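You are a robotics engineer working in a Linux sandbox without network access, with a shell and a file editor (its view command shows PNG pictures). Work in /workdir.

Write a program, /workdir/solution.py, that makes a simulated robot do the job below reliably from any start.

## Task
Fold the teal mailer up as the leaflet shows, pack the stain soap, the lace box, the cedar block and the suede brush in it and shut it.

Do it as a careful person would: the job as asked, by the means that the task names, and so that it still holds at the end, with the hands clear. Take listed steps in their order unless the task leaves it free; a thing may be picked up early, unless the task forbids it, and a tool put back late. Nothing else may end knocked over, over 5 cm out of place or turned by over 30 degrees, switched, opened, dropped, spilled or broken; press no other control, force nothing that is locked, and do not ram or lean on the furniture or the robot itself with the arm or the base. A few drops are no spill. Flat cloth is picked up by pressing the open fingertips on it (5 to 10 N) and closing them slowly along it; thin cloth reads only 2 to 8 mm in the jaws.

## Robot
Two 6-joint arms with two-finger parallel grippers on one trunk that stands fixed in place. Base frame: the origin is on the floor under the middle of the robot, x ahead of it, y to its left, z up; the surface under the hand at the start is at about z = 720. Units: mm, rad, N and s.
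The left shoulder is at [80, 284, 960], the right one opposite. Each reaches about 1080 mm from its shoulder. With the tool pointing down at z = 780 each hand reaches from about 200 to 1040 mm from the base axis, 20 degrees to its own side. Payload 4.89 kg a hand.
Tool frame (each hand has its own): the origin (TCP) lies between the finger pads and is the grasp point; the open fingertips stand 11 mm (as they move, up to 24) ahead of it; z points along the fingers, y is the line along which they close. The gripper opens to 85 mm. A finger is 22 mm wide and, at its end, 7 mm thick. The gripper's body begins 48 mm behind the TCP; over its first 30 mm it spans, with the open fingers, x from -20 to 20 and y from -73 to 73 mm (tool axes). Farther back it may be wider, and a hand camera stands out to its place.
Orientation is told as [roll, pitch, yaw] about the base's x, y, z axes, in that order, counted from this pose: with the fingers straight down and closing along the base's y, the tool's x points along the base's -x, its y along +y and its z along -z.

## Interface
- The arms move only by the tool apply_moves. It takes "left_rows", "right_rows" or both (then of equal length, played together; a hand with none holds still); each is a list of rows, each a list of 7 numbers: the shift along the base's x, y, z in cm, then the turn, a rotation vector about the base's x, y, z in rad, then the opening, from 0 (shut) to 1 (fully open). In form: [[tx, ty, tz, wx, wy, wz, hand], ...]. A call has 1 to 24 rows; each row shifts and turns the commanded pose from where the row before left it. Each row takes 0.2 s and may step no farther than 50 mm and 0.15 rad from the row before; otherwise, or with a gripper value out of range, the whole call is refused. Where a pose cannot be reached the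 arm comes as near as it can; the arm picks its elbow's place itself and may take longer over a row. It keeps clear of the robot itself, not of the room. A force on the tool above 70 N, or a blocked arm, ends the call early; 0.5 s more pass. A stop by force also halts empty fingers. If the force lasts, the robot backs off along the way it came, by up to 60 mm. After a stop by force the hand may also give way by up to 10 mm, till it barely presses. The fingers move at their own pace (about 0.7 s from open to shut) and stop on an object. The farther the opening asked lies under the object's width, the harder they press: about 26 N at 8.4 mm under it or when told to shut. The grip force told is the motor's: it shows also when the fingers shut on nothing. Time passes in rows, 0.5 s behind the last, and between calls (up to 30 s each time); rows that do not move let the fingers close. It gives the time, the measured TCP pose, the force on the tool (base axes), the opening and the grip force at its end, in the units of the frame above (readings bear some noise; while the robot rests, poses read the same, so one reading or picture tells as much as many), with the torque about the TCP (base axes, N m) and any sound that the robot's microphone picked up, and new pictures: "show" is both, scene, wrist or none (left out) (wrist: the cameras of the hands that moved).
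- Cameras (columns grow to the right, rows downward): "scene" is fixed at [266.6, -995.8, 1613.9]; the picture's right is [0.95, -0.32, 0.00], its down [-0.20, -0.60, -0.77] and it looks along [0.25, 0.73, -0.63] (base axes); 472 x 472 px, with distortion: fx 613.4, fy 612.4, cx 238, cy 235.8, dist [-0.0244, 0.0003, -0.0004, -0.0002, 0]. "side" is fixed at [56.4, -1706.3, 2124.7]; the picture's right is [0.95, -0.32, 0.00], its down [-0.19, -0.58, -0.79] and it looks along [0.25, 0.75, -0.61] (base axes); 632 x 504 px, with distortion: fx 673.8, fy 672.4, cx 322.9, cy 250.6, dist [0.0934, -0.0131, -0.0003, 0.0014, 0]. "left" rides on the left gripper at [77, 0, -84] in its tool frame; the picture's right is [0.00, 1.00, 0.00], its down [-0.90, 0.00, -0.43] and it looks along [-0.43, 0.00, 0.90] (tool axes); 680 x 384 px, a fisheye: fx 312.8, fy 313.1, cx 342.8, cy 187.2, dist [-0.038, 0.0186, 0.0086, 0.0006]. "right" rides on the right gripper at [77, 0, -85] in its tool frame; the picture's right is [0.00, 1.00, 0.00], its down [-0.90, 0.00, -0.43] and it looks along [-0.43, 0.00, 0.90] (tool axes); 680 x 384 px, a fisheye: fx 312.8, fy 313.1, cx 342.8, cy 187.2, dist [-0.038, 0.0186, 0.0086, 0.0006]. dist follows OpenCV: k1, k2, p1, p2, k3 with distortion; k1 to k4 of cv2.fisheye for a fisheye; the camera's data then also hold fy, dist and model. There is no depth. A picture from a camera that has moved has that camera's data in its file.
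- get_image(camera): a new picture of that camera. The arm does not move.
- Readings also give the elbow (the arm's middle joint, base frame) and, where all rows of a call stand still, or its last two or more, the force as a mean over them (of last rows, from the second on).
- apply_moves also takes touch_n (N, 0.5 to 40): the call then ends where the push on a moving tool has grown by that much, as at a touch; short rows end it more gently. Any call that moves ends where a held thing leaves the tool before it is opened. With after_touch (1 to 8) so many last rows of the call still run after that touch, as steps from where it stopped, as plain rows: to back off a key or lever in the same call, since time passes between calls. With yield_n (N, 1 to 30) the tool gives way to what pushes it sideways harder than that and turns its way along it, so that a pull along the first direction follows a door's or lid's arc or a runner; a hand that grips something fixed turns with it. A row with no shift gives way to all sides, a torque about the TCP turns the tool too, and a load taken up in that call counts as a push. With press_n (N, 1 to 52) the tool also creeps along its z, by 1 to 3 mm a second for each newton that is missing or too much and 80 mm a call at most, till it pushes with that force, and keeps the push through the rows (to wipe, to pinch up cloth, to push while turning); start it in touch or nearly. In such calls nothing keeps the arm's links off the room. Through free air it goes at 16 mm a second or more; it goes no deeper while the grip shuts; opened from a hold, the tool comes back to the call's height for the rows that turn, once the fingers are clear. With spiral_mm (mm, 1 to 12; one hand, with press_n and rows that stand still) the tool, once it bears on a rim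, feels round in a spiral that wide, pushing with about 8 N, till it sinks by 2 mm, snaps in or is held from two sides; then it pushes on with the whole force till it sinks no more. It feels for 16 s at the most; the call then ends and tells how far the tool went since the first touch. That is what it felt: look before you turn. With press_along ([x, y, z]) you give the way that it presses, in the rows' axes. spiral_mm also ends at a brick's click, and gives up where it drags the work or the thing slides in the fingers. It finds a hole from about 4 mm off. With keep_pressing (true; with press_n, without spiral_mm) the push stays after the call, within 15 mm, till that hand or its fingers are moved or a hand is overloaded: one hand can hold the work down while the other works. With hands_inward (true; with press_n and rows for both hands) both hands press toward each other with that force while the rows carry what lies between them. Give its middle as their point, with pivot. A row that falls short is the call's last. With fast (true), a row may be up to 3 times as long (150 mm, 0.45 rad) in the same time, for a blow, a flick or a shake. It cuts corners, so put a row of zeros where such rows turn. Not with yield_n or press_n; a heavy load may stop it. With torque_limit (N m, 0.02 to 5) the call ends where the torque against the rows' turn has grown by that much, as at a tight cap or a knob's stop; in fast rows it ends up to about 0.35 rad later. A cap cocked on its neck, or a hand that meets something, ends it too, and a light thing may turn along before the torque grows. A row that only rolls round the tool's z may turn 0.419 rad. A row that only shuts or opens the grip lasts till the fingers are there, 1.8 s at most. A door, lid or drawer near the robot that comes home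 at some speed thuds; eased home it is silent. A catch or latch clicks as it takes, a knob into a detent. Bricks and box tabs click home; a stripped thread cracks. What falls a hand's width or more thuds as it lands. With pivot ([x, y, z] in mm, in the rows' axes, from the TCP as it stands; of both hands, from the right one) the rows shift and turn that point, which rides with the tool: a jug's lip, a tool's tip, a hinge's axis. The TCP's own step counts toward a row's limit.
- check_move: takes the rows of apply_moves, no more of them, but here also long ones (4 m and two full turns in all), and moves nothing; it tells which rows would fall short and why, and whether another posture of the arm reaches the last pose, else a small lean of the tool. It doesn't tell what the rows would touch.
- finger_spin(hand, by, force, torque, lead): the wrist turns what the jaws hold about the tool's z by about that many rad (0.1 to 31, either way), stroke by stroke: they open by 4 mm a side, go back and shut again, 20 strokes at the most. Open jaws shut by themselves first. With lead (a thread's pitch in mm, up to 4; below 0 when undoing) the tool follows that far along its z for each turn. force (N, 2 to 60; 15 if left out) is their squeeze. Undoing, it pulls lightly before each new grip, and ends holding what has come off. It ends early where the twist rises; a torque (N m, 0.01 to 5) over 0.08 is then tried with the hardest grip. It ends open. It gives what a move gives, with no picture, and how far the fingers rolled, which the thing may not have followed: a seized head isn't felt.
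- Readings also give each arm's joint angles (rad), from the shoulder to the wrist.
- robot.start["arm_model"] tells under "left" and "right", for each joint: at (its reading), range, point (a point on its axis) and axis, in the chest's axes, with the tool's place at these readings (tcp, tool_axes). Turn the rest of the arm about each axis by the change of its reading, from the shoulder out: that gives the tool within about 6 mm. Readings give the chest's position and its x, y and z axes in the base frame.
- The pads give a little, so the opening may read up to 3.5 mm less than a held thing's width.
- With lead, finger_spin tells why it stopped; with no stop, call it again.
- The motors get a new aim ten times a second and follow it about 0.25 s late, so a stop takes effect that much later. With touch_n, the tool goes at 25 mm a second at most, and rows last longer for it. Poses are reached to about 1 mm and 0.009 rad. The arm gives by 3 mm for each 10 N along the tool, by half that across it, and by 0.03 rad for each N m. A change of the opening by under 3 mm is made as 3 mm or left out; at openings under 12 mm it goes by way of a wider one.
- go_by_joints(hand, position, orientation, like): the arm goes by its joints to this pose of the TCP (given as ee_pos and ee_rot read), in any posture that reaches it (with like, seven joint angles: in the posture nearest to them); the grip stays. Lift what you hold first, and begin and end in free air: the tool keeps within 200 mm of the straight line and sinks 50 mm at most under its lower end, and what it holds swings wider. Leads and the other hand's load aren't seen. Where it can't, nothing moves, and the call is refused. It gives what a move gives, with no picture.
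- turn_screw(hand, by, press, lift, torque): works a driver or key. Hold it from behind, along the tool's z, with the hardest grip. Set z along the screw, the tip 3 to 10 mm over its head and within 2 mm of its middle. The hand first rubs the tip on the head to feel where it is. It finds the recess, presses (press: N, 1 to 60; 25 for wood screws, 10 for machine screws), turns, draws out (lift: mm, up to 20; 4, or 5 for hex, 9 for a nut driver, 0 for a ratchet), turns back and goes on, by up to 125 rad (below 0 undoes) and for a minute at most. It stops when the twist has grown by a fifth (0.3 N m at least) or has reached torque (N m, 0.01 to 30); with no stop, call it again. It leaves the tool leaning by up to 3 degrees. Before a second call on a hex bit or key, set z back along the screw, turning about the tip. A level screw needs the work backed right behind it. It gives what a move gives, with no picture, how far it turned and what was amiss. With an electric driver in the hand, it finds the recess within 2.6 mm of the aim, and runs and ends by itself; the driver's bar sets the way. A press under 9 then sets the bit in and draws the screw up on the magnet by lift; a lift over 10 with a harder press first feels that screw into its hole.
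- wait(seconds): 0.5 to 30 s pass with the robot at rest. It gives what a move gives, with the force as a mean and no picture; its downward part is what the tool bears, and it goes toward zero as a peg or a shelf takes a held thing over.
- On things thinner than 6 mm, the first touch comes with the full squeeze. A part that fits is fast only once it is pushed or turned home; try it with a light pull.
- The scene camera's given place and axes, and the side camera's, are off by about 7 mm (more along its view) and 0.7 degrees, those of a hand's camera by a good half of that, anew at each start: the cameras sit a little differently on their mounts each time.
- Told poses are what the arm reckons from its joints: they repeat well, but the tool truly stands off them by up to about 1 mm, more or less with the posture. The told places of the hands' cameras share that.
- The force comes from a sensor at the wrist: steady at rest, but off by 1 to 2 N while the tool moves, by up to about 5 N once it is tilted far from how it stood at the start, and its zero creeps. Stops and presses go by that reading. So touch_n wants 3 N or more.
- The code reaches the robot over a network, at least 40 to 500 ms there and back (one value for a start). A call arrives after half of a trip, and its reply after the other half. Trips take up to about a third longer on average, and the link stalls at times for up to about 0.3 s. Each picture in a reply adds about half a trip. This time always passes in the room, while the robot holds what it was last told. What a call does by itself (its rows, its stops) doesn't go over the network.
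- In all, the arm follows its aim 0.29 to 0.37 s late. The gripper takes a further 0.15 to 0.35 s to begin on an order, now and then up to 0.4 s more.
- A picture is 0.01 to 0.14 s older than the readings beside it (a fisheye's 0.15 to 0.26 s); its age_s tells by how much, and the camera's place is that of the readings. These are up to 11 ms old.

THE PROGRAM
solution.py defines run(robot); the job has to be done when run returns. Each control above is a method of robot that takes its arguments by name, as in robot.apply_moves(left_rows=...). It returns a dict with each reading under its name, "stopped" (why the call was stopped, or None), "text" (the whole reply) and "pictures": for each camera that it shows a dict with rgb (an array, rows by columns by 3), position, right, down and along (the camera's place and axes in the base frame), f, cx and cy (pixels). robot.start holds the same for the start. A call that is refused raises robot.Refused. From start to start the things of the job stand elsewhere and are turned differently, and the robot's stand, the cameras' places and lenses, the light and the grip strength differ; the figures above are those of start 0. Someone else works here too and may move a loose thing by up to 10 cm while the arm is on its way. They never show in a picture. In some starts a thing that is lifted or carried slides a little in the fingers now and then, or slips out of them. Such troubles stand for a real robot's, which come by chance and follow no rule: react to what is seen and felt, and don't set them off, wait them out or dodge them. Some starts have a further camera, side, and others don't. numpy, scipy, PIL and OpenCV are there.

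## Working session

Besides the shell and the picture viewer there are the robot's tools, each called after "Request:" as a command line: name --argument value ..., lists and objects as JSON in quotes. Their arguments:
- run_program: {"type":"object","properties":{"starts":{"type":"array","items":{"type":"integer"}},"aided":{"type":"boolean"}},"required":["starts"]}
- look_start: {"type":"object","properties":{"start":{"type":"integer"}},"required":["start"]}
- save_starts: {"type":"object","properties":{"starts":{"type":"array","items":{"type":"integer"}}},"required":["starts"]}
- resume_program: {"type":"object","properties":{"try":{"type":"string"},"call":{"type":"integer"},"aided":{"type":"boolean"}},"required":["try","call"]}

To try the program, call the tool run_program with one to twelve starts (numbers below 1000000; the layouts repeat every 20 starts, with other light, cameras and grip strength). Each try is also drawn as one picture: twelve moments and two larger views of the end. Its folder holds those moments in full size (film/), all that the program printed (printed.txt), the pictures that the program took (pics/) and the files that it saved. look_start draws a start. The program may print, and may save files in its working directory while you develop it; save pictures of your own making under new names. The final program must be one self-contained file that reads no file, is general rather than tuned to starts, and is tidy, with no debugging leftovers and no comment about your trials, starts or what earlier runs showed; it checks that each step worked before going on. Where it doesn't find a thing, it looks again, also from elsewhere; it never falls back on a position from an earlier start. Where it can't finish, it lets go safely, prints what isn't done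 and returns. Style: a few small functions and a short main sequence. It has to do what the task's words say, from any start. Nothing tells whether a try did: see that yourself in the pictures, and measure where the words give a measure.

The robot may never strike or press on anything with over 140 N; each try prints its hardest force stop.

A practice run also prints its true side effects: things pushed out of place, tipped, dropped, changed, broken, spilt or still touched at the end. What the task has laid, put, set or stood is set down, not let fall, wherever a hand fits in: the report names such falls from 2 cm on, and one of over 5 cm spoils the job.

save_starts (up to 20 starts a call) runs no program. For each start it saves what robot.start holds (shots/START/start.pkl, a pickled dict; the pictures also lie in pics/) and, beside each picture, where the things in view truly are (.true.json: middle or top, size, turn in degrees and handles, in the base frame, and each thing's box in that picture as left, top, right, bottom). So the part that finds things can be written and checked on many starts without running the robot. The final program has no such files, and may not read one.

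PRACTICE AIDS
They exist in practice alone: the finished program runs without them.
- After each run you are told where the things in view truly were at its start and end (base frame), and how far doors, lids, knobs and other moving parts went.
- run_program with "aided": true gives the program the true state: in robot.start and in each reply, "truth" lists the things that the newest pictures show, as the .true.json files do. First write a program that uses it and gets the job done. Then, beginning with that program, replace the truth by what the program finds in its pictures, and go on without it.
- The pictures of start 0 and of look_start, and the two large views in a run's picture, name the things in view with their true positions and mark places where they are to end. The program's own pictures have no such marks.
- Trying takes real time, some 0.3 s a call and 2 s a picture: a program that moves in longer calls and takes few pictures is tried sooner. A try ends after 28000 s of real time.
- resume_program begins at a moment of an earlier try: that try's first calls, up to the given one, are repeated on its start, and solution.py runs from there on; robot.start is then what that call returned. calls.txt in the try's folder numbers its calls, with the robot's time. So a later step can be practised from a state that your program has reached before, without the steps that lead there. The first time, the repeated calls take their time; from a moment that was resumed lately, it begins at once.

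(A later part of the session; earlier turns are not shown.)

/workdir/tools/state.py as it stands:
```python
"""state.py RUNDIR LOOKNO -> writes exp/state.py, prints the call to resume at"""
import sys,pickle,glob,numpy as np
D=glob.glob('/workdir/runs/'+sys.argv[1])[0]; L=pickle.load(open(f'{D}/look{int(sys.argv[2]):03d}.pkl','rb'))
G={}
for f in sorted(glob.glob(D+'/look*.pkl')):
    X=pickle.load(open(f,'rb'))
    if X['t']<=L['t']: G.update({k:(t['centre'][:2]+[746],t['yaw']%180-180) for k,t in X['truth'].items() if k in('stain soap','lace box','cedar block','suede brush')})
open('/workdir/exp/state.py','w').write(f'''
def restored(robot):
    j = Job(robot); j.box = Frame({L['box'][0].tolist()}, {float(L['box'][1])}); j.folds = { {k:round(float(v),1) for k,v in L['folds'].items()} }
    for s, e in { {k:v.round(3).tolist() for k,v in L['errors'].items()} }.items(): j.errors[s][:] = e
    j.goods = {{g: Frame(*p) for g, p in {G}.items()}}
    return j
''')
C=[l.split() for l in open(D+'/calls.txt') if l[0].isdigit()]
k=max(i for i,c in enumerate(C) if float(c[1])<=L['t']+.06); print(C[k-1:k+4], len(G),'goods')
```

```bash
cd /workdir && cat src/job.py
```

```text
def above(pose, height):
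    return pose[0] + height * Z, pose[1], pose[2]


def chain(start, out, *links):
    """The end of a row of panels, each given as (length, fold angle), that lay flat along `out`."""
    angles = np.cumsum([angle for _, angle in links])
    return start + sum(length * polar(out, Z, angle) for (length, _), angle in zip(links, angles))


def between(*keys, count=6):
    """Evenly spread steps from each key to the next."""
    return np.vstack([keys[0]] + [np.linspace(a, b, count + 1)[1:] for a, b in zip(keys, keys[1:])])


class Bench:
    """The hands, their cameras, and what is known of the mailer and the goods."""

    def __init__(self, robot):
        self.hands, self.attempt = Hands(robot), 0
        self.errors = {side: np.zeros(6) for side in NAME}
        self.box, self.folds, self.goods = None, dict.fromkeys(PANELS, 0), {}
        self.loose = {"front", "back", "lid", "tuck"}

    def view(self, side):
        return View(self.hands.robot.get_image(camera=NAME[side])["pictures"][NAME[side]], self.errors[side])

    def pictures(self, *sides):
        self.hands.wait(0.5)
        return [self.view(side) for side in sides]

    def withdraw(self):
        """Lets go and draws each hand that is low back along its fingers."""
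        ways = {}
        for side in NAME:
            (position, axes, asked), gap = self.hands.aim[side], self.hands.pose(side)[2]
            if position[2] < TABLE + 130:
                gap = min(OPEN, gap + 12) if gap > asked + 2.5 else asked
                ways[side] = [(position, axes, gap)] * 2 + [(position - 70 * axes[:, 2] + 15 * Z, axes, gap)]
        with suppress(Failed):
            self.hands.move(ways)

    def lookouts(self, shift=0 * U):
        """Pictures of the mailer from both sides."""
        x, y, _ = self.box.world(85 * V) - 85 * U
        stand = Frame([max(x, 400), y, TABLE], -90)
        self.withdraw()
        with suppress(Failed):
            self.hands.move({side: [stand.pose(side * 170 * U - 70 * V + 260 * Z + shift, OPEN, side * 65, side * 10 * U)]
                             for side in NAME})
        views = self.pictures(*NAME)
        self.hands.settle(*[side for side in NAME if np.abs(self.hands.pose(side)[1] - self.hands.aim[side][1]).max() > 0.025])
        return views

    def stand_aside(self, side, *ys):
        """Takes an idle hand out of the way of work at these places."""
        y = -side * (max(-side * y for y in ys) + 330)
        self.hands.go(side, Frame([380, y, TABLE], -90).pose(260 * Z, OPEN, side * 65, side * 10 * U))

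    def overlook(self, x, y, height):
        """Pictures of the table from high above."""
        self.hands.move({side: [Frame([x, 0, TABLE], -90).pose([side * y, 0, height], OPEN)] for side in NAME})
        return self.pictures(*NAME)

    def survey(self):
        """Finds the flat mailer, the goods and the leaflet, and gauges the cameras on the mailer."""
        views = []
        for place in (430, 230, 420), (540, 260, 380), (380, 170, 480):
            views += self.overlook(*place)
            self.box, _, fit = locate(views, Frame([500, -70, TABLE], -90), self.folds)
            for good in GOODS:
                others = [place.origin for place in self.goods.values() if place]
                around = (np.mean(others, 0), 240) if others else (np.array([560, 300, BOARD + 17]), 400)
                self.goods[good] = find_good(views, good, *around)
            told(self, 'survey', views, fit)
            if fit > WELL_SEEN and all(self.goods.values()):
                break
        else:
            raise Failed("the mailer and the goods are not all to be seen")
        near = self.lookouts(150 * V - 30 * Z) + self.lookouts()
        box = locate(near, self.box, self.folds)[0]
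        unmoved = np.linalg.norm(box.origin - self.box.origin) < 12
        self.box, _, fit = refine(near + views * int(unmoved), box, self.folds, [], list(self.errors.values()))
        told(self, 'gauged', near, fit)
        return leaflet_foot(views + near, self.box), min(good.origin[1] for good in self.goods.values())

    def look(self, *unsure):
        """Finds the mailer anew, and the angles of the creases that are in doubt."""
        views = []
        for shift in 0 * U, 60 * V + 50 * Z, -40 * V + 90 * Z:
            views += self.lookouts(shift)
            box, folds, fit = locate(views, self.box, self.folds, self.loose, unsure)
            if fit > WELL_SEEN:
                self.box, self.folds = box, folds
                told(self, 'look', views, fit)
                return
        raise Failed("the mailer is not to be seen")

    def fold(self, action, expected, *arguments):
        """Does a step until the creases are seen to stand at about the expected angles."""
        for self.attempt in range(5):
            try:
                action(*arguments)
                self.folds.update(expected)
            except Failed as trouble:
                print(f"{action.__name__}: {trouble}")
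                dbg(self, 'FAILED ' + str(trouble)[:70])
            self.look(*expected)
            if all(self.folds[crease] > angle - 12 for crease, angle in expected.items()):
                self.folds.update({crease: angle for crease, angle in expected.items() if crease not in self.loose})
                return
        raise Failed(f"the step '{action.__name__.replace('_', ' ')}' does not work")


class Tray(Bench):
    """The steps that fold the flat mailer into an open tray."""

    def floor_grip(self, side, u=30, v=-3):
        """A hold on the floor that leaves the other side free."""
        return Frame(self.box.world(side * u * U + v * V), -90).pose(8 * Z, 20, side * 90, side * 27 * U)

    def onto(self, grip):
        """The way down to a hold on the floor: from the front, as the lid may overhang it."""
        return [(grip[0] + self.box.axes @ [0, -25, 90], *grip[1:]), above(grip, 6)]

    def pin(self, side, pose, newtons):
        """Presses the mailer on the table with the fingertips."""
        hands = self.hands
        hands.go(side, above(pose, 5))
        zero = hands.force(side)
        hands.go(side, above(pose, -0.27 * newtons), step=2.5)
        if not hands.push(side, zero, (-Z, newtons)):
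            raise Failed("no hold on the mailer")

    def peel(self, side, grip, hinge, out, length, start, newtons=21, end=55):
        """Butts the shut fingers against the edge of a panel, `start` degrees off the table, and lifts it by friction."""
        hands, box = self.hands, self.box
        outward, start = box.axes @ out, start * (start > 6)

        def finger(reach, height, angle=0):
            tip = hinge * [1, 1, 0] + height * Z + (12 if out[1] else 8) * out + reach * polar(out, Z, angle)
            return box.pose(tip, 0, 0, -2 * out)

        def place(pose):
            return (pose[0] - finger(0, 0)[0]) @ np.c_[outward, Z]

        hands.move({side: [finger(length + 8, 90), finger(length + 8, 4)], -side: self.onto(grip)})
        zero, edge = hands.force(side), length * np.cos(np.radians(start))
        on_table = hands.go(side, finger(length + 8, -4), step=1, touch_n=3)
        low = place(hands.aim[side])[1] - 0.7 if on_table else (-3, 0.8)[self.attempt % 2]
        self.pin(-side, grip, 45 if out[1] else 38)
        hands.go(side, finger(length + 8, low), finger(edge - 2, low), step=2.5)
        hands.push(side, zero, (-outward, newtons), *[(-Z, 2.5)] * on_table)
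        dbg(self, 'pushed low %.1f' % low)
        if (hands.force(side) - zero) @ outward < newtons / 2:
            raise Failed("the fingers missed the panel's edge")
        if out[1]:
            box = self.box = Frame(box.origin + (place(hands.pose(side))[0] - edge) * outward, box.yaw)
        reach, low = place(hands.aim[side])
        radius, low = reach / np.cos(np.radians(start)), low - reach * np.tan(np.radians(start))
        feed = 0.6
        for angles in np.array_split(np.linspace(start + 1, end, 36), 6):
            radii = radius - feed * np.linspace(0.5, 1, len(angles))
            hands.go(side, *[finger(r, low, angle) for r, angle in zip(radii, angles)])
            thrust = (hands.force(side) - zero) @ polar(outward, Z, angles[-1])
            ARC.append('%d:%.0f/%.0f' % (angles[-1], thrust, (hands.force(side) - zero) @ polar(outward, Z, angles[-1] - 90)))
            if thrust < 2:
                raise Failed("the panel slipped off the fingers")
            radius, feed = radii[-1], np.clip(0.2 * (newtons - thrust) + 0.2, -1, 2)
        hands.go(side, finger(length + 3, 0, end - 7), finger(length + 16 + 8 * abs(out[0]), 0, 32), step=15)
        dbg(self, 'peeled')

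    def crease(self, side, way, inward):
        """Pushes a wall over as far as it goes and lets the crease set."""
        hands, zero = self.hands, self.hands.force(side)
        hands.go(side, *way)
        over = self.box.axes @ polar(inward, -Z, 47)
        for _ in range(3):
            if (zero - hands.force(side)) @ over < 6.5:
                hands.go(side, hands.shifted(side, 2 * over))
        dbg(self, 'over')
        hands.wait(10)

    def free_hand(self):
        """The hand on whose side the front wall lies, else the left."""
        return RIGHT if np.cos(np.radians(self.box.yaw)) > 0.57 else LEFT

    def front_wall(self):
        hands, side = self.hands, self.free_hand()
        hinge, grip = np.array([side * 21, -61.5, 1.5]), self.floor_grip(-side, -10, 38)

        def finger(point, angle):
            return self.box.pose(point - 11 * V, 0, 0, -min(15, angle / 6) * V)

        if self.folds["front"] < 22:
            self.peel(side, grip, hinge, -V, 57.5, self.folds["front"])
        else:
            hands.move({side: [finger(hinge - 65 * V + 90 * Z, 0)], -side: self.onto(grip)})
            self.pin(-side, grip, 45)
        hands.go(side, finger(hinge - 65 * V + 4 * Z, 0))
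        self.crease(side, [finger(chain(hinge, -V, (54, a)) - 18 * Z, a) for a in range(25, 86, 10)]
                    + [finger(chain(hinge, -V, (44, a), (3, -90)), a) for a in range(95, 136, 10)], V)
        hands.go(side, *[finger(chain(hinge, -V, (47, a), (3, -90)), a) for a in (120, 100, 80, 60)],
                 finger(hinge - 30 * V + 90 * Z, 0))

    def slide_to(self, x, y):
        """Takes the mailer by its front wall and slides it to a place, with its lid pointing ahead."""
        for tolerance in 15, 15, 25, 40, 60:
            shift, swing = [x, y, TABLE] - self.box.origin, (90 - self.box.yaw) % 360 - 180
            if np.linalg.norm(shift) < tolerance and abs(swing) < tolerance / 3:
                return
            side, yaw = self.free_hand(), 90 if swing > 20 else -90
            frames = [Frame(self.box.origin + part * shift, self.box.yaw + turned * swing)
                      for part, turned in between((0, 0), (0.6, 0.15), (1, 1), count=3)]

            def pinch(frame, gap):
                return frame.pose(-62 * V + 28 * Z, gap, yaw)

            with suppress(Failed):
                self.stand_aside(-side, self.box.origin[1], y)
                self.hands.go(side, above(pinch(self.box, 50), 90), pinch(self.box, 50), *[pinch(self.box, 0)] * 2)
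                self.box = frames[-1]
                self.hands.go(side, *[pinch(frame, 0) for frame in frames], step=20)
            self.hands.go(side, *[self.hands.shifted(side, 0, 40)] * 3)
            self.look()
        raise Failed("the mailer cannot be slid into place")

    def lift_lid(self):
        """Peels the tuck flap off the table and lifts lid and back wall by it."""
        hands, hinge = self.hands, np.array([0, 61.5, 1.5])

        def finger(point, lean=10):
            return self.box.pose(point + 11 * V, 0, 0, lean * V + 10 * U)

        if self.folds["tuck"] < 20:
            self.peel(RIGHT, self.floor_grip(LEFT, 40, 165), hinge + 177.8 * V, V, 50.7, self.folds["tuck"])
            hands.go(LEFT, hands.shifted(LEFT, 90 * Z))
        else:
            hands.go(RIGHT, finger(hinge + 231 * V + 150 * Z))
        grip = self.flap_grip()
        hands.move({LEFT: [above(grip, 80), above(grip, 6)], RIGHT: [finger(hinge + 231 * V + 4 * Z)]})
        self.pin(LEFT, grip, 35)
        way = []
        for wall, lid, tuck in between((0, 0, 28), (4, 4, 36), (30, 8, 32), (70, 10, 30), (112, 10, 30), count=4):
            edge = chain(hinge, V, (58.2, wall), (119.6, lid), (50.7, tuck))
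            way.append(finger(edge - 20 * polar(V, Z, max(90, wall + lid + tuck)), min(25, 10 + wall / 4)))
        hands.go(RIGHT, *way, step=20)
        hands.wait(2)
        dbg(self, 'raised')
        hands.go(RIGHT, finger(hinge - 90 * V + 265 * Z, 20))

    def flap_grip(self):
        """A hold on the flat left side wall, out of the lid's way."""
        return self.box.pose(-178 * U + 7 * Z, OPEN, -90, -22 * U)

    def back_wall(self):
        hands, box, hinge = self.hands, self.box, np.array([20, 61.5, 1.5])

        def finger(point, lean):
            return box.pose(point + 7 * V, 0, 90, lean * V + 10 * U)

        grip = self.flap_grip()
        hands.move({LEFT: [above(grip, 80), above(grip, 6)], RIGHT: [finger(hinge + 215 * V - 20 * U + 255 * Z, 8)]})
        self.pin(LEFT, grip, 35)
        hands.go(RIGHT, finger(hinge + 215 * V - 20 * U + 100 * Z, 8), finger(hinge + 100 * V + 45 * Z, 50))
        way = [finger(chain(hinge, V, (46, a), (4, -90)) - 5 * V + 3 * Z, 50) for a in range(34, 139, 8)]
        self.crease(RIGHT, way, -V)
        hands.go(RIGHT, *way[:2:-2], finger(hinge + 80 * V + 40 * U + 70 * Z, 45),
                 box.pose(200 * U + 100 * V + 120 * Z, 0, 90, 20 * U))

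    def ears(self, side):
        """Turns both ears of a side inwards, then sets the walls that they pressed back upright."""
        hands, box = self.hands, self.box
        out, grip = side * U, self.floor_grip(-side)
        hands.move({side: [box.pose(190 * out - 40 * V + 90 * Z, 0, side * 90, 40 * out)],
                    -side: self.onto(grip)})
        self.pin(-side, grip, 20)
        for inward in V, -V:
            def finger(angle, radius=40):
                face = polar(out, inward, angle - 90)
                clear = 8 * abs(face @ U) + 7 * abs(face @ V) + 1
                tip = 95 * out - 65 * inward + radius * polar(out, inward, angle) + clear * face
                return box.pose(tip + (11 + 9 * np.sin(np.radians(angle))) * Z, 0, side * 90,
                                40 * out + 28 * max(0, face @ inward) * inward)

            way = [finger(a) for a in range(-15, 166, 15)]
            hands.go(side, finger(20, 85), finger(-10, 85), *way)
            hands.wait(2)
            hands.go(side, *way[-2:5:-2], finger(55, 60))
        back = (165, 40, 60), (165, 130, 125), (118, 130, 125), *[(118, 66, 130)] * 2, (118, 100, 130), (165, 100, 125)
        front = (165, -105, 60), (80, -100, 42), *[(80, -70, 42)] * 2, (80, -95, 42), (150, -95, 70)
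        hands.go(side, *[box.pose([side * u, v, z], 0, side * 90, 55 * out) for u, v, z in back + front])

    def side_wall(self, side):
        """Raises a side wall and rolls its inner half over the ears with one finger of the open hand."""
        hands, box = self.hands, self.box
        out, grip = side * U, self.floor_grip(-side)
        base = 98.3 * out + 1.5 * Z

        def finger(point, gap, outward, risen=1, pad=-out):
            return box.pose(point + risen * (25 * V + Z), gap, 0, outward * out - 24 * risen * V, pad)

        flap = self.folds[side, "top"] + self.folds[side, "inner"]
        lifted = flap + self.folds[side, "outer"]
        if lifted < 25:
            self.peel(side, grip, base + 61.7 * out, out, 58, lifted, 12, 62)
        else:
            hands.move({side: [finger(base + 145 * out + 90 * Z, 0, 10, 0)], -side: self.onto(grip)})
            self.pin(-side, grip, 38)
        roll = [finger(82 * out + 92 * Z, 58, 8), finger(66 * out + 88 * Z, 58, 8), finger(55 * out + 78 * Z, 62, 5)]
        for angle, outer in zip(range(0, 76, 15), (114, 110, 104, 103, 103, 103)):
            point = 93 * out + 66 * Z + (42 - angle / 12) * polar(-out, -Z, angle)
            roll.append(finger(point, outer - point @ out, 0))
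        if flap < 65:
            way = [finger(base + 142 * out + 3 * Z, 0, 22, 0)]
            keys = (0, 26, 0, 22, 14), (0, 44, 0, 38, 32), (40, 38, 15, 28, 32), (90, 38, 55, 8, 26)
            for wall, top, gap, outward, depth in between(*keys, count=5):
                # The flap's edge has to stay above the shoulder on the finger's back.
                edge = chain(base, out, (58.4, wall), (6.7, top / 5), (54.6, top * 4 / 5))
                shoulder = edge - depth * polar(out, Z, max(90 - outward, wall + top))
                tip = shoulder - 7 * polar(Z, out, outward) + 16 * polar(out, -Z, outward)
                way.append(finger(tip + max(0, 4.5 - tip[2]) * Z, gap, outward, (wall / 90) ** 2))
        else:
            # A flap that is folded over already goes between the fingers, and the outer one raises the wall.
            keys = (110, 22, OPEN, 45), (48, 30, OPEN, 45), (48, 60, OPEN, 45), (48, 90, OPEN, 40), (48, 90, 58, 27)
            way = [finger(chain(base, out, (radius, wall), (2, -90)), gap, outward, pad=out)
                   for radius, wall, gap, outward in between(*keys, count=3)]
            roll = roll[5:]
        hands.go(side, *way, step=20 if flap > 65 else 45)
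        dbg(self, 'raised')
        self.folds.update({(side, "outer"): 90, (side, "top"): 92, (side, "inner"): 88})
        hands.clicks = 0
        hands.go(side, *roll, step=4)
        dbg(self, 'roll')
        self.latch(side)
        self.folds.update(front=90, back=90)
        self.loose -= {"front", "back"}

    def latch(self, side):
        """Bears on the rolled wall with the palm and squeezes it till both tabs click into the floor."""
        hands = self.hands

        def straddle(z, gap=14, v=33, lean=45):
            return self.box.pose([side * 94.5, v, z], gap, 0, -lean * V)

        hands.go(side, *[straddle(31, 14, 25, 24)] * 2, straddle(33, 14, 29, 35), straddle(34), step=8)
        zero = hands.force(side)
        for newtons in 24, 34, 44, 44, 44:
            hands.go(side, straddle(26), straddle(20 - newtons / 3), step=3)
            hands.push(side, zero, (-Z, newtons))
            dbg(self, 'palm')
            if hands.clicks >= 2:
                break
            hands.go(side, *[hands.shifted(side, 0, 0)] * 2)
            for _ in range(16):
                if hands.clicks < 2 and (hands.force(side) - zero)[2] < 56:
                    hands.go(side, hands.shifted(side, -1.5 * Z))
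            dbg(self, 'seat')
            hands.go(side, *[hands.shifted(side, 0, 14)] * 2, straddle(30))
        hands.go(side, straddle(30), straddle(30, 26), straddle(70, 26, 5, 35), straddle(125, 26, -15, 10))
        if hands.clicks < 2:
            raise Failed("the tabs did not click in")
```

```bash
cd /workdir && cat src/lid.py; cat src/dev.py; cat exp/f1.py; cat exp/state.py | cut -c1-600
```

```text
LID_HINGE = np.array([0, 62.5, 59.7])
LEFT_ARM_FOOT = np.array([60, 420, TABLE])


def lid_axes(angle):
    """Along the lid and towards its inside, with the lid tipped so far forward from upright."""
    return polar(Z, -V, angle), polar(Z, -V, angle + 90)


def tilt_at(place):
    """How far the left hand has to lean along a good for its wrist to keep 305 mm from the arm's foot."""
    u, v, _ = -place.local(LEFT_ARM_FOOT)
    return np.sign(u) * np.clip((np.sqrt(max(0, 305 ** 2 - v ** 2)) - abs(u)) / 4, 0, 30)


class Job(Tray):
    """The steps that ready the lid, fill the tray and shut it."""

    flush = gripping = hindered = False
    tilt = 0

    def lid_angle(self):
        return self.folds["back"] + self.folds["lid"] - 90

    def hold_wall(self, side, *other_way):
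        """Presses on a side wall's top, outside the lid's path, while the other hand gets ready."""
        grip = self.box.pose([side * 103, -28, 60], 36, side * 90, side * 20 * U)
        self.hands.move({side: [above(grip, 60), above(grip, 6)], -side: other_way})
        self.pin(side, grip, 35)

    def wing(self, side):
        hands, box, out = self.hands, self.box, side * U
        along, inside = lid_axes(self.lid_angle())
        hinge = LID_HINGE + 87 * out + 30 * along

        def finger(angle, radius=31):
            face = polar(out, inside, angle - 90)
            clear = 7 * abs(face @ U) + 7 * abs(face @ V) + 1
            return box.pose(hinge + radius * polar(out, inside, angle) + clear * face, 0, side * 90,
                            55 * out + 12 * max(0, face @ inside) * inside)

        self.hold_wall(-side, above(finger(40, 100), 40))
        way = [finger(a) for a in np.linspace(-30, 174, 15)]
        hands.go(side, finger(-20, 80), *way)
        dbg(self, 'wing')
        hands.wait(3)
        hands.go(side, *way[-2:6:-2], finger(60, 60), finger(50, 100))

    def tuck_flap(self):
        """Pinches the tuck flap and turns it over while leaning the lid back."""
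        hands, box, lid, tuck = self.hands, self.box, self.lid_angle(), self.folds["tuck"]

        def pinch(lid, tuck, gap=0, radius=16):
            along = lid_axes(lid + tuck)[0]
            tip = LID_HINGE + 119.6 * lid_axes(lid)[0] + radius * along
            position, axes, _ = box.pose(tip, gap, -90, -(lid + tuck) * V)
            swing = turn(box.axes @ np.cross(U, along), 25)
            return box.world(tip) + swing @ (position - box.world(tip)), swing @ axes, gap

        self.hold_wall(RIGHT, above(hands.aim[LEFT], 50), pinch(lid - 3, tuck, OPEN, 90))
        hands.go(LEFT, pinch(lid - 3, tuck, OPEN), pinch(lid - 3, tuck), *[pinch(lid, tuck)] * 2)
        dbg(self, 'tuck pinched')
        hands.go(LEFT, *[pinch(*key) for key in between((lid, tuck), (-20, 75), (-42, 115))], step=15)
        hands.wait(5)
        hands.go(LEFT, *[pinch(*key) for key in between((-42, 115), (-22, 68))], *[pinch(-22, 68, 30)] * 2,
                 pinch(-22, 68, 30, 80), step=15)
        self.folds["lid"] = -18

    def over(self, place, height, gap):
        return place.pose(height * Z, min(OPEN, gap), -90, self.tilt * U)

    def grip_on(self, good):
        """The frame and the width of the grip on a good: by its sides, or by its ends if those are blocked."""
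        place, ((u, v), twist) = self.goods[good], self.bearing(good)
        along_wall = abs(u) < 180 and abs(v) < 150 and abs(twist) > 45
        if along_wall == self.hindered:
            return place, GOODS[good].width
        return Frame(place.origin, (place.yaw + 225) % 180 - 135), GOODS[good].length

    def hover(self, good):
        """Brings the open left hand over a good, following it if it has moved."""
        for height in 133, 53, 28, 28, 28:
            place, span = self.grip_on(good)
            self.tilt = tilt_at(place)
            self.hands.go(LEFT, self.over(place, height, span + 22))
            seen = find_good(self.pictures(LEFT), good, place.origin, 125)
            told_good(self, good, seen, height)
            if not seen:
                raise Failed(f"the {good} is not where it was")
            self.goods[good] = seen
            if height < 50 and np.linalg.norm(seen.origin - place.origin) < 5 and span == self.grip_on(good)[1]:
                return
        raise Failed(f"the {good} does not lie still")

    def pick(self, good):
        """Feels for the surface beside a good, grips and lifts it. True if that grip will do for packing it."""
        hands, (_, width, squeeze, clearance, _) = self.hands, GOODS[good]
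        self.hover(good)
        place, span = self.grip_on(good)
        if not hands.go(LEFT, self.over(place, 8, span + 22), touch_n=6):
            hands.go(LEFT, self.over(place, -30, span + 22), step=2, touch_n=4)
        surface = hands.aim[LEFT][0][2] - self.over(place, 0, span + 22)[0][2]
        dbg(self, 'surface %.1f tilt %.0f span %d' % (surface + place.origin[2], self.tilt, span))
        if place.origin[2] + surface > BOARD + 6 + abs(self.tilt) / 5:
            self.hindered = not self.hindered
            raise Failed(f"there is no room for the fingers beside the {good}")
        grip = self.over(place, surface + clearance, span)[:2]
        hands.go(LEFT, (*grip, hands.aim[LEFT][2]), *[(*grip, span - squeeze)] * 4)
        self.gripping, self.hindered = True, False
        hands.go(LEFT, hands.shifted(LEFT, 25 * Z))
        dbg(self, 'lifted %.1fN' % hands.read(LEFT, 'gripper_force'))
        if not self.holds():
            raise Failed(f"the {good} stayed behind")
        return span == width and abs(self.tilt) < 6

    def holds(self):
        self.gripping = self.gripping and self.hands.read(LEFT, "gripper_force") > 2
        return self.gripping

    def set_down(self, good, pose, depth):
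        """Lowers the held good from a pose until it bears, and opens."""
        hands = self.hands
        hands.go(LEFT, pose)
        touched = hands.go(LEFT, above(pose, -depth), step=1, touch_n=3)
        dbg(self, 'down %d' % touched)
        self.gripping = False
        hands.go(LEFT, *[hands.shifted(LEFT, Z, pose[2] + GOODS[good].squeeze + 6)] * 4)

    def park(self, good, height):
        """Lays the held good on the table beside the mailer, carrying it at this height."""
        hands = self.hands
        place = self.goods[good] = Frame(self.box.world([-205, -40, 17]), 0)
        pose = self.over(place, 0, hands.aim[LEFT][2])
        hands.go(LEFT, hands.shifted(LEFT, (TABLE + height - hands.aim[LEFT][0][2]) * Z))
        hands.go(LEFT, above(pose, TABLE + height - pose[0][2]), step=30)
        self.set_down(good, pose, 25)
        self.withdraw()

    def follow(self):
        """Lets the idle right hand's camera tell whether the mailer has been moved."""
        views = self.pictures(RIGHT)
        box, _, fit = locate(views, self.box, self.folds, self.loose)
        dbg(self, 'follow n=%d %s' % (fit, self.box.local(box.origin)[:2]))
        if fit > WELL_SEEN and np.linalg.norm(box.origin - self.box.origin) > 12:
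            self.box = box

    def deliver(self, good):
        """Carries the held good over the left wall and sets it down in its place."""
        hands, (_, width, squeeze, clearance, (u, v)) = self.hands, GOODS[good]
        lean, grip = -20 if v > 0 else 12, width - squeeze

        def upright(*tip, gap=grip):
            return self.box.pose(tip, gap, -90)

        def tilted(z, gap=grip):
            up = polar(Z, V, lean)
            base = np.array([u - slid, v + (v > 0) * (4 - z / 4), 3 + z + width / 2 * abs(up[1])])
            return *self.box.pose(base + clearance * up, width, -90, lean * V)[:2], gap

        def carry(*poses):
            hands.go(LEFT, *poses, step=30)
            if not self.holds():
                raise Failed(f"the {good} slipped out of the fingers")

        self.goods[good] = Frame(self.box.world([-175, -40, 17]), self.box.yaw)
        carry(upright(-175, -40, 42))
        top = Frame(self.box.world([-175, -40, 59 - clearance]), self.box.yaw)
        slid = np.clip(slid_by(*self.pictures(LEFT), good, top), -20, 20)
        dbg(self, 'slid %.1f' % slid)
        self.follow()
        carry(upright(-175, -40, 42), upright(-160, -40, 85), upright(u - slid, -30, 85), tilted(45))
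        self.set_down(good, tilted(14), 17)
        self.goods[good] = Frame(self.box.world([u, v, 20]), self.box.yaw)
        hands.go(LEFT, tilted(45, width + 6), upright(u, -30, 85, gap=width + 6))

    def bearing(self, good):
        """Where a good lies from the middle of the mailer, and how it is turned against it."""
        place = self.goods[good]
        return self.box.local(place.origin)[:2], (place.yaw - self.box.yaw + 90) % 180 - 90

    def inside(self, good):
        return all(abs(self.bearing(good)[0]) < [92, 62])

    def in_place(self, good):
        """Whether a good leaves room for the flaps and for the other goods."""
        (middle, twist), (length, width, *_, slot) = self.bearing(good), GOODS[good]
        return all(abs(middle - slot) + abs(turn(Z, twist)[:2, :2]) @ [length, width] / 2 < [length / 2 + 6, 29])

    def shove(self, good):
        """Draws a good that lies astray in the mailer to its place, with the fingertips on its top."""
        hands, ((u, v), twist) = self.hands, self.bearing(good)
        twist = np.clip(twist / 2, -20, 20)

        def finger(u, v, z, yaw):
            return self.box.pose([u, v, z], 0, yaw - 90, np.interp(v, (-30, 27), (10, -20)) * V - 6 * U)

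        self.hold_wall(RIGHT, finger(-20, -30, 140, 0), finger(u, -30, 85, twist), finger(u, v - 5 * (v > 0), 50, twist))
        if hands.go(LEFT, finger(u, v, 12, twist), step=2, touch_n=4):
            shift = finger(*GOODS[good].slot, 0, -twist)[0] - finger(u, v, 0, twist)[0]
            dbg(self, 'on top')
            hands.go(LEFT, hands.aim[LEFT], hands.aim[LEFT], (hands.aim[LEFT][0] + shift, *finger(*GOODS[good].slot, 0, -twist)[1:]),
                     step=5, press_n=8)
            dbg(self, 'shoved')
            hands.settle(LEFT)
        hands.go(LEFT, hands.shifted(LEFT, 25 * Z), finger(-20, -30, 100, 0))
        self.look()

    def seek(self, good):
        """Looks for a good in the mailer and, unless it is known to be there, where it was last and all over the table."""
        last, table = np.array([*self.goods[good].origin[:2], TABLE + 20]), np.array([530, 200, TABLE + 20])
        searches = [(self.box.pose([u, -40, 140], OPEN, -90, -10 * V), self.box.world(20 * Z), 100) for u in (-10, 40)]
        if any(abs(self.bearing(good)[0]) > 55):
            searches += [(Frame(spot, -90).pose(height * Z, OPEN), *area) for spot, height, *area in (
                (last - 30 * U, 250, last, 160), ([430, 230, TABLE], 380, table, 400), ([540, 330, TABLE], 380, table, 400))]
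        self.stand_aside(RIGHT, self.box.origin[1])
        for pose, *area in searches:
            with suppress(Failed):
                self.hands.go(LEFT, pose)
            seen = find_good(self.pictures(LEFT), good, *area)
            told_good(self, good, seen, 0)
            if seen:
                self.goods[good] = seen
                return

    def fetch(self, good):
        """Picks a good up. One that could only be taken awkwardly is laid down and taken anew."""
        self.stand_aside(RIGHT, self.box.origin[1])
        self.hands.go(LEFT, self.box.pose([-200, -60, 170], OPEN, -90))
        for _ in range(3):
            if self.pick(good):
                return
            self.park(good, 64)
        raise Failed(f"there is no good grip on the {good}")

    def pack(self, good):
        """Puts a good into the mailer, till it is seen to lie in its place."""
        for _ in range(6):
            try:
                if self.inside(good):
                    self.shove(good)
                else:
                    self.fetch(good)
                    self.deliver(good)
            except Failed as trouble:
                print(f"pack: {trouble}")
                dbg(self, 'FAILED ' + str(trouble)[:70])
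                if self.holds():
                    self.park(good, 110)
                self.look()
            self.seek(good)
            if self.in_place(good):
                return
        if not self.inside(good):
            raise Failed(f"the {good} cannot be packed")

    def shut_lid(self):
        """Guides the lid down with one finger on its top and one on the tuck flap, then presses it home."""
        hands, box, start = self.hands, self.box, self.lid_angle()

        def behind(lid, lean):
            edge = LID_HINGE + 119.6 * lid_axes(lid)[0] - 15 * U
            return box.pose(edge + 2 * V - 24 * lid_axes(max(lid, -lean))[0], OPEN, -90, lean * V, V)

        def corner(lid, tuck, front):
            along, inside = lid_axes(lid)
            down, within = lid_axes(lid + tuck)
            edge = LID_HINGE + 119.6 * along - 15 * U
            rear, fore = edge - 35 * along - 1.5 * inside, edge + front * down - 1.5 * within
            across = rear - fore
            return box.pose((rear + fore) / 2, np.linalg.norm(across), -90, -np.degrees(np.arctan2(across[2], across[1])) * V)

        def top(z):
            return box.pose([-15, -35, z], 50, -90, pad=V)

        self.hold_wall(RIGHT, above(hands.aim[LEFT], 50), above(behind(start, 5), 130))
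        hands.go(LEFT, above(behind(start - 10, 5), 70), behind(start - 10, 5),
                 *[behind(a, np.interp(a, (-20, 10, 38), (5, 12, 22))) for a in np.linspace(start, 38, 9)],
                 corner(48, 40, 40), step=20)
        dbg(self, 'lid 48')
        keys = (49, 60, 39), (50, 80, 38), (52, 100, 34), *[(a, 118, 28) for a in (55, 60, 65, 70)], (75, 110, 22)
        hands.go(LEFT, *[corner(*key) for key in keys], top(88), top(88), top(66), step=5)
        zero = hands.force(LEFT)
        for newtons in 15, 25:
            hands.push(LEFT, zero, (-Z, newtons))
            dbg(self, 'home')
            self.flush = hands.pose(LEFT)[0][2] < top(56.5)[0][2]
            if self.flush:
                break
        self.folds["tuck"] = 90
        hands.go(LEFT, top(160))


def run(robot):
    job = Job(robot)
    try:
        leaflet, goods = job.survey()
        job.fold(job.front_wall, {"front": 80})
        job.slide_to(np.clip(leaflet - 345, 295, 540), min(goods - 300, -80))
        job.fold(job.lift_lid, {"back": 50, "tuck": 23})
        job.fold(job.back_wall, {"back": 80})
        job.slide_to(np.clip(leaflet - 230, 470, 540), min(goods - 370, -80))
        for side in RIGHT, LEFT:
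            job.fold(job.ears, {(side, "front ear"): 89, (side, "back ear"): 89}, side)
        for side in LEFT, RIGHT:
            job.fold(job.side_wall, {(side, "outer"): 90, (side, "inner"): 88}, side)
        for side in RIGHT, LEFT:
            job.fold(job.wing, {(side, "wing"): 94}, side)
        job.fold(job.tuck_flap, {"tuck": 66})
        for good in GOODS:
            job.pack(good)
        job.look()
        job.fold(job.shut_lid, {"lid": 90})
        if not job.flush:
            raise Failed("something keeps the lid from going home")
        print("The mailer is folded, packed and shut.")
    except (Failed, robot.Refused) as trouble:
        print(f"Not finished: {trouble}.")
        with suppress(Failed, robot.Refused):
            job.withdraw()


import builtins, json as _json
np.set_printoptions(precision=1, suppress=True, linewidth=200)
TRUTH = {}; ARC = []; LOCAL = False; VIEWS = {}; DBG = {}; ONLY = (); LOOKS = []; PICS = []
def log(*a):
    if LOCAL: builtins.print(*a)
    else:
        with open('log.txt', 'a') as f: builtins.print(*a, file=f)
def short(k):
    k = k.replace('teal mailer ', '')
    return ''.join(w[0] for w in k.split()).upper() if k != 'lid' else 'LID'
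KEYS = {'FW': 'front', 'BW': 'back', 'LID': 'lid', 'TF': 'tuck'}
for _s, _c in ((-1, 'L'), (1, 'R')):
    KEYS.update({_c + a: (_s, b) for a, b in (('FE', 'front ear'), ('BE', 'back ear'), ('LW', 'wing'), ('OW', 'outer'), ('WT', 'top'), ('IW', 'inner'))})
FRESH = {}
def _view(self, side):
    r = self.hands.robot.get_image(camera=NAME[side]); T = {t['name']: t for t in r.get('truth') or []}
    FRESH.update(T); TRUTH.update(T); v = View(r['pictures'][NAME[side]], self.errors[side]); v.side = side
    return v
Bench.view = _view
def dbg(job, tag, cams=()):
    h = job.hands; T = {t['name']: t for t in h.reply.get('truth') or []} if LOCAL else {}
    if not LOCAL:
        for c in cams or DBG.get(tag.split()[0], ()):
            T.update({t['name']: t for t in h.robot.get_image(camera=c).get('truth') or []})
    TRUTH.update(T); b = job.box; s = '  %-10s t=%.0f' % (tag, h.reply['time'])
    for side in NAME:
        p, R, g = h.pose(side); s += ' |%s %s F%s g%.0f' % (NAME[side][0], b.local(p + R[:, 2] * finger_reach(g)).round().astype(int), (h.force(side) @ b.axes).round().astype(int), g)
    if 'teal mailer' in T:
        m = T['teal mailer']; s += ' |box %s %.1f' % (b.local(m['centre'])[:2], (m['yaw'] - b.yaw + 180) % 360 - 180)
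    s += ' ' + ' '.join('%s=%.0f' % (short(k), t['now']) for k, t in sorted(T.items()) if 'now' in t and abs(t['now']) > 1 and short(k) in ONLY)
    if 'click' in h.reply['text']: s += ' CLICK'
    log(s, *ARC); ARC.clear()
    if LOCAL:
        h.robot.tag = tag
        for v in VIEWS.get(tag, ()): h.robot.snap(tag, *v)
def keep(job, tag, views, **more):
    if LOCAL: return
    import pickle
    pics = [dict(v.camera, rgb=cv2.imencode('.png', v.camera['rgb'])[1], side=v.side) for v in views]
    n = len(LOOKS); LOOKS.append(tag)
    pickle.dump(dict(tag=tag, pics=pics, errors=job.errors, truth=dict(FRESH), box=(job.box.origin, job.box.yaw), folds=job.folds, t=job.hands.reply['time'], **more), open('look%03d.pkl' % n, 'wb'))
PRIOR = {}
_locate = locate
def locate(views, box, folds, loose=(), unsure=()):
    PRIOR.update(prior=(box.origin, box.yaw, dict(folds), unsure), loose=set(loose)); return _locate(views, box, folds, loose, unsure)
def told(job, tag, views, fit):
    b = job.box; h = job.hands; s = '%s#%d t=%.0f n=%d at %s %.0f' % (tag, len(LOOKS), h.reply['time'], fit, b.origin[:2].round().astype(int), b.yaw)
    if 'teal mailer' in FRESH:
        m = FRESH['teal mailer']; s += ' err %s %.1f' % (b.local(m['centre'])[:2], (m['yaw'] - b.yaw + 180) % 360 - 180)
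    if tag == 'look':
        s += ' moved %s' % (b.local(PRIOR['prior'][0])[:2] * -1).round().astype(int)
        true = {KEYS[short(k)]: t['now'] for k, t in FRESH.items() if 'now' in t and short(k) in KEYS}
        for c, k in KEYS.items():
            if k in PRIOR['prior'][3] or k in true and abs(true[k] - job.folds[k]) > 5: s += ' %s=%.0f/%s' % (c, job.folds[k], '%.0f' % true[k] if k in true else '?')
    if tag == 'survey': s += ' ' + ' '.join('%s%s' % (g[:2], f and g in FRESH and (f.origin - FRESH[g]['centre'])[:2].round().astype(int)) for g, f in job.goods.items())
    if tag == 'gauged': s += ' cams %s %s foot %.0f/%s' % (job.errors[-1], job.errors[1], leaflet_foot(views, b), TRUTH['leaflet']['centre'][0] - 96 if 'leaflet' in TRUTH else '?')
    drift = max(np.linalg.norm(h.pose(k)[0] - h.aim[k][0]) for k in NAME)
    if drift > 2: s += ' DRIFT %.1f' % drift
    log(s); keep(job, tag, views, **PRIOR); FRESH.clear()
LAST = []
_find = find_good
def find_good(views, good, centre, half):
    LAST[:] = views, centre, half; return _find(views, good, centre, half)
def told_good(job, good, seen, height):
    s = '  %s#%d h=%d ' % (good[:5], len(LOOKS), height)
    if seen:
        s += 'sc %.0f at %s %.0f' % (SEEN[good], job.box.local(seen.origin)[:2].round().astype(int), (seen.yaw - job.box.yaw + 90) % 180 - 90)
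        if good in FRESH: s += ' err %s %.0f z%.0f' % ((seen.origin - FRESH[good]['centre'])[:2], (seen.yaw - FRESH[good]['yaw'] + 90) % 180 - 90, FRESH[good]['centre'][2])
    else: s += 'NOT SEEN %s' % FRESH.get(good, {}).get('centre')
    log(s); keep(job, 'good', LAST[0], good=good, centre=LAST[1], half=LAST[2]); FRESH.clear()
def note(r):
    if r['stopped'] and 'as was asked' not in r['stopped']: log('   STOP t=%.0f' % r['time'], r['stopped'][:90])
    for l in r['text'].split('\n'):
        if l and 'joints allow' not in l and 'stops so far' not in l and not re.match(r'(time|left_|right_|chest|stopped|truth|pictures?)', l): log('   NOTE t=%.0f' % r['time'], l[:200])
ONLY=('LIW','LOW','LWT','RIW','ROW','RWT')
DBG={'raised':('right','left')}

def restored(robot):
    j = Job(robot); j.box = Frame([493.66162812916104, -121.13491472760823, 720.0], -96.97481294741806); j.folds = {'floor': 0.0, 'front': 90.0, 'back': 90.0, 'lid': -14.3, 'tuck': 60.5, (-1, 'front ear'): 89.0, (-1, 'back ear'): 89.0, (-1, 'wing'): 94.0, (-1, 'outer'): 90.0, (-1, 'top'): 92.0, (-1, 'inner'): 88.0, (1, 'front ear'): 89.0, (1, 'back ear'): 89.0, (1, 'wing'): 94.0, (1, 'outer'): 90.0, (1, 'top'): 92.0, (1, 'inner'): 88.0}
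    for s, e in {-1: [-0.223, 0.858, 8.851, -0.243, 0.07, -0.2], 1: [-0.425, 2.617, 6.447, 0.211, -0.066, -0.094]}.items(): j.errors[s][:] = e
    j.goods = {g: Frame(*p) for g, p in {'stain soap': ([518.0, -159.0, 746], -98.0), 'lace box': ([463.0, -157.0, 746], -98.0), 'cedar block': ([531.0, 12.0, 746], -179.0), 'suede brush': ([328.0, 457.0, 746], -164.0)}.items()}
    return j
```

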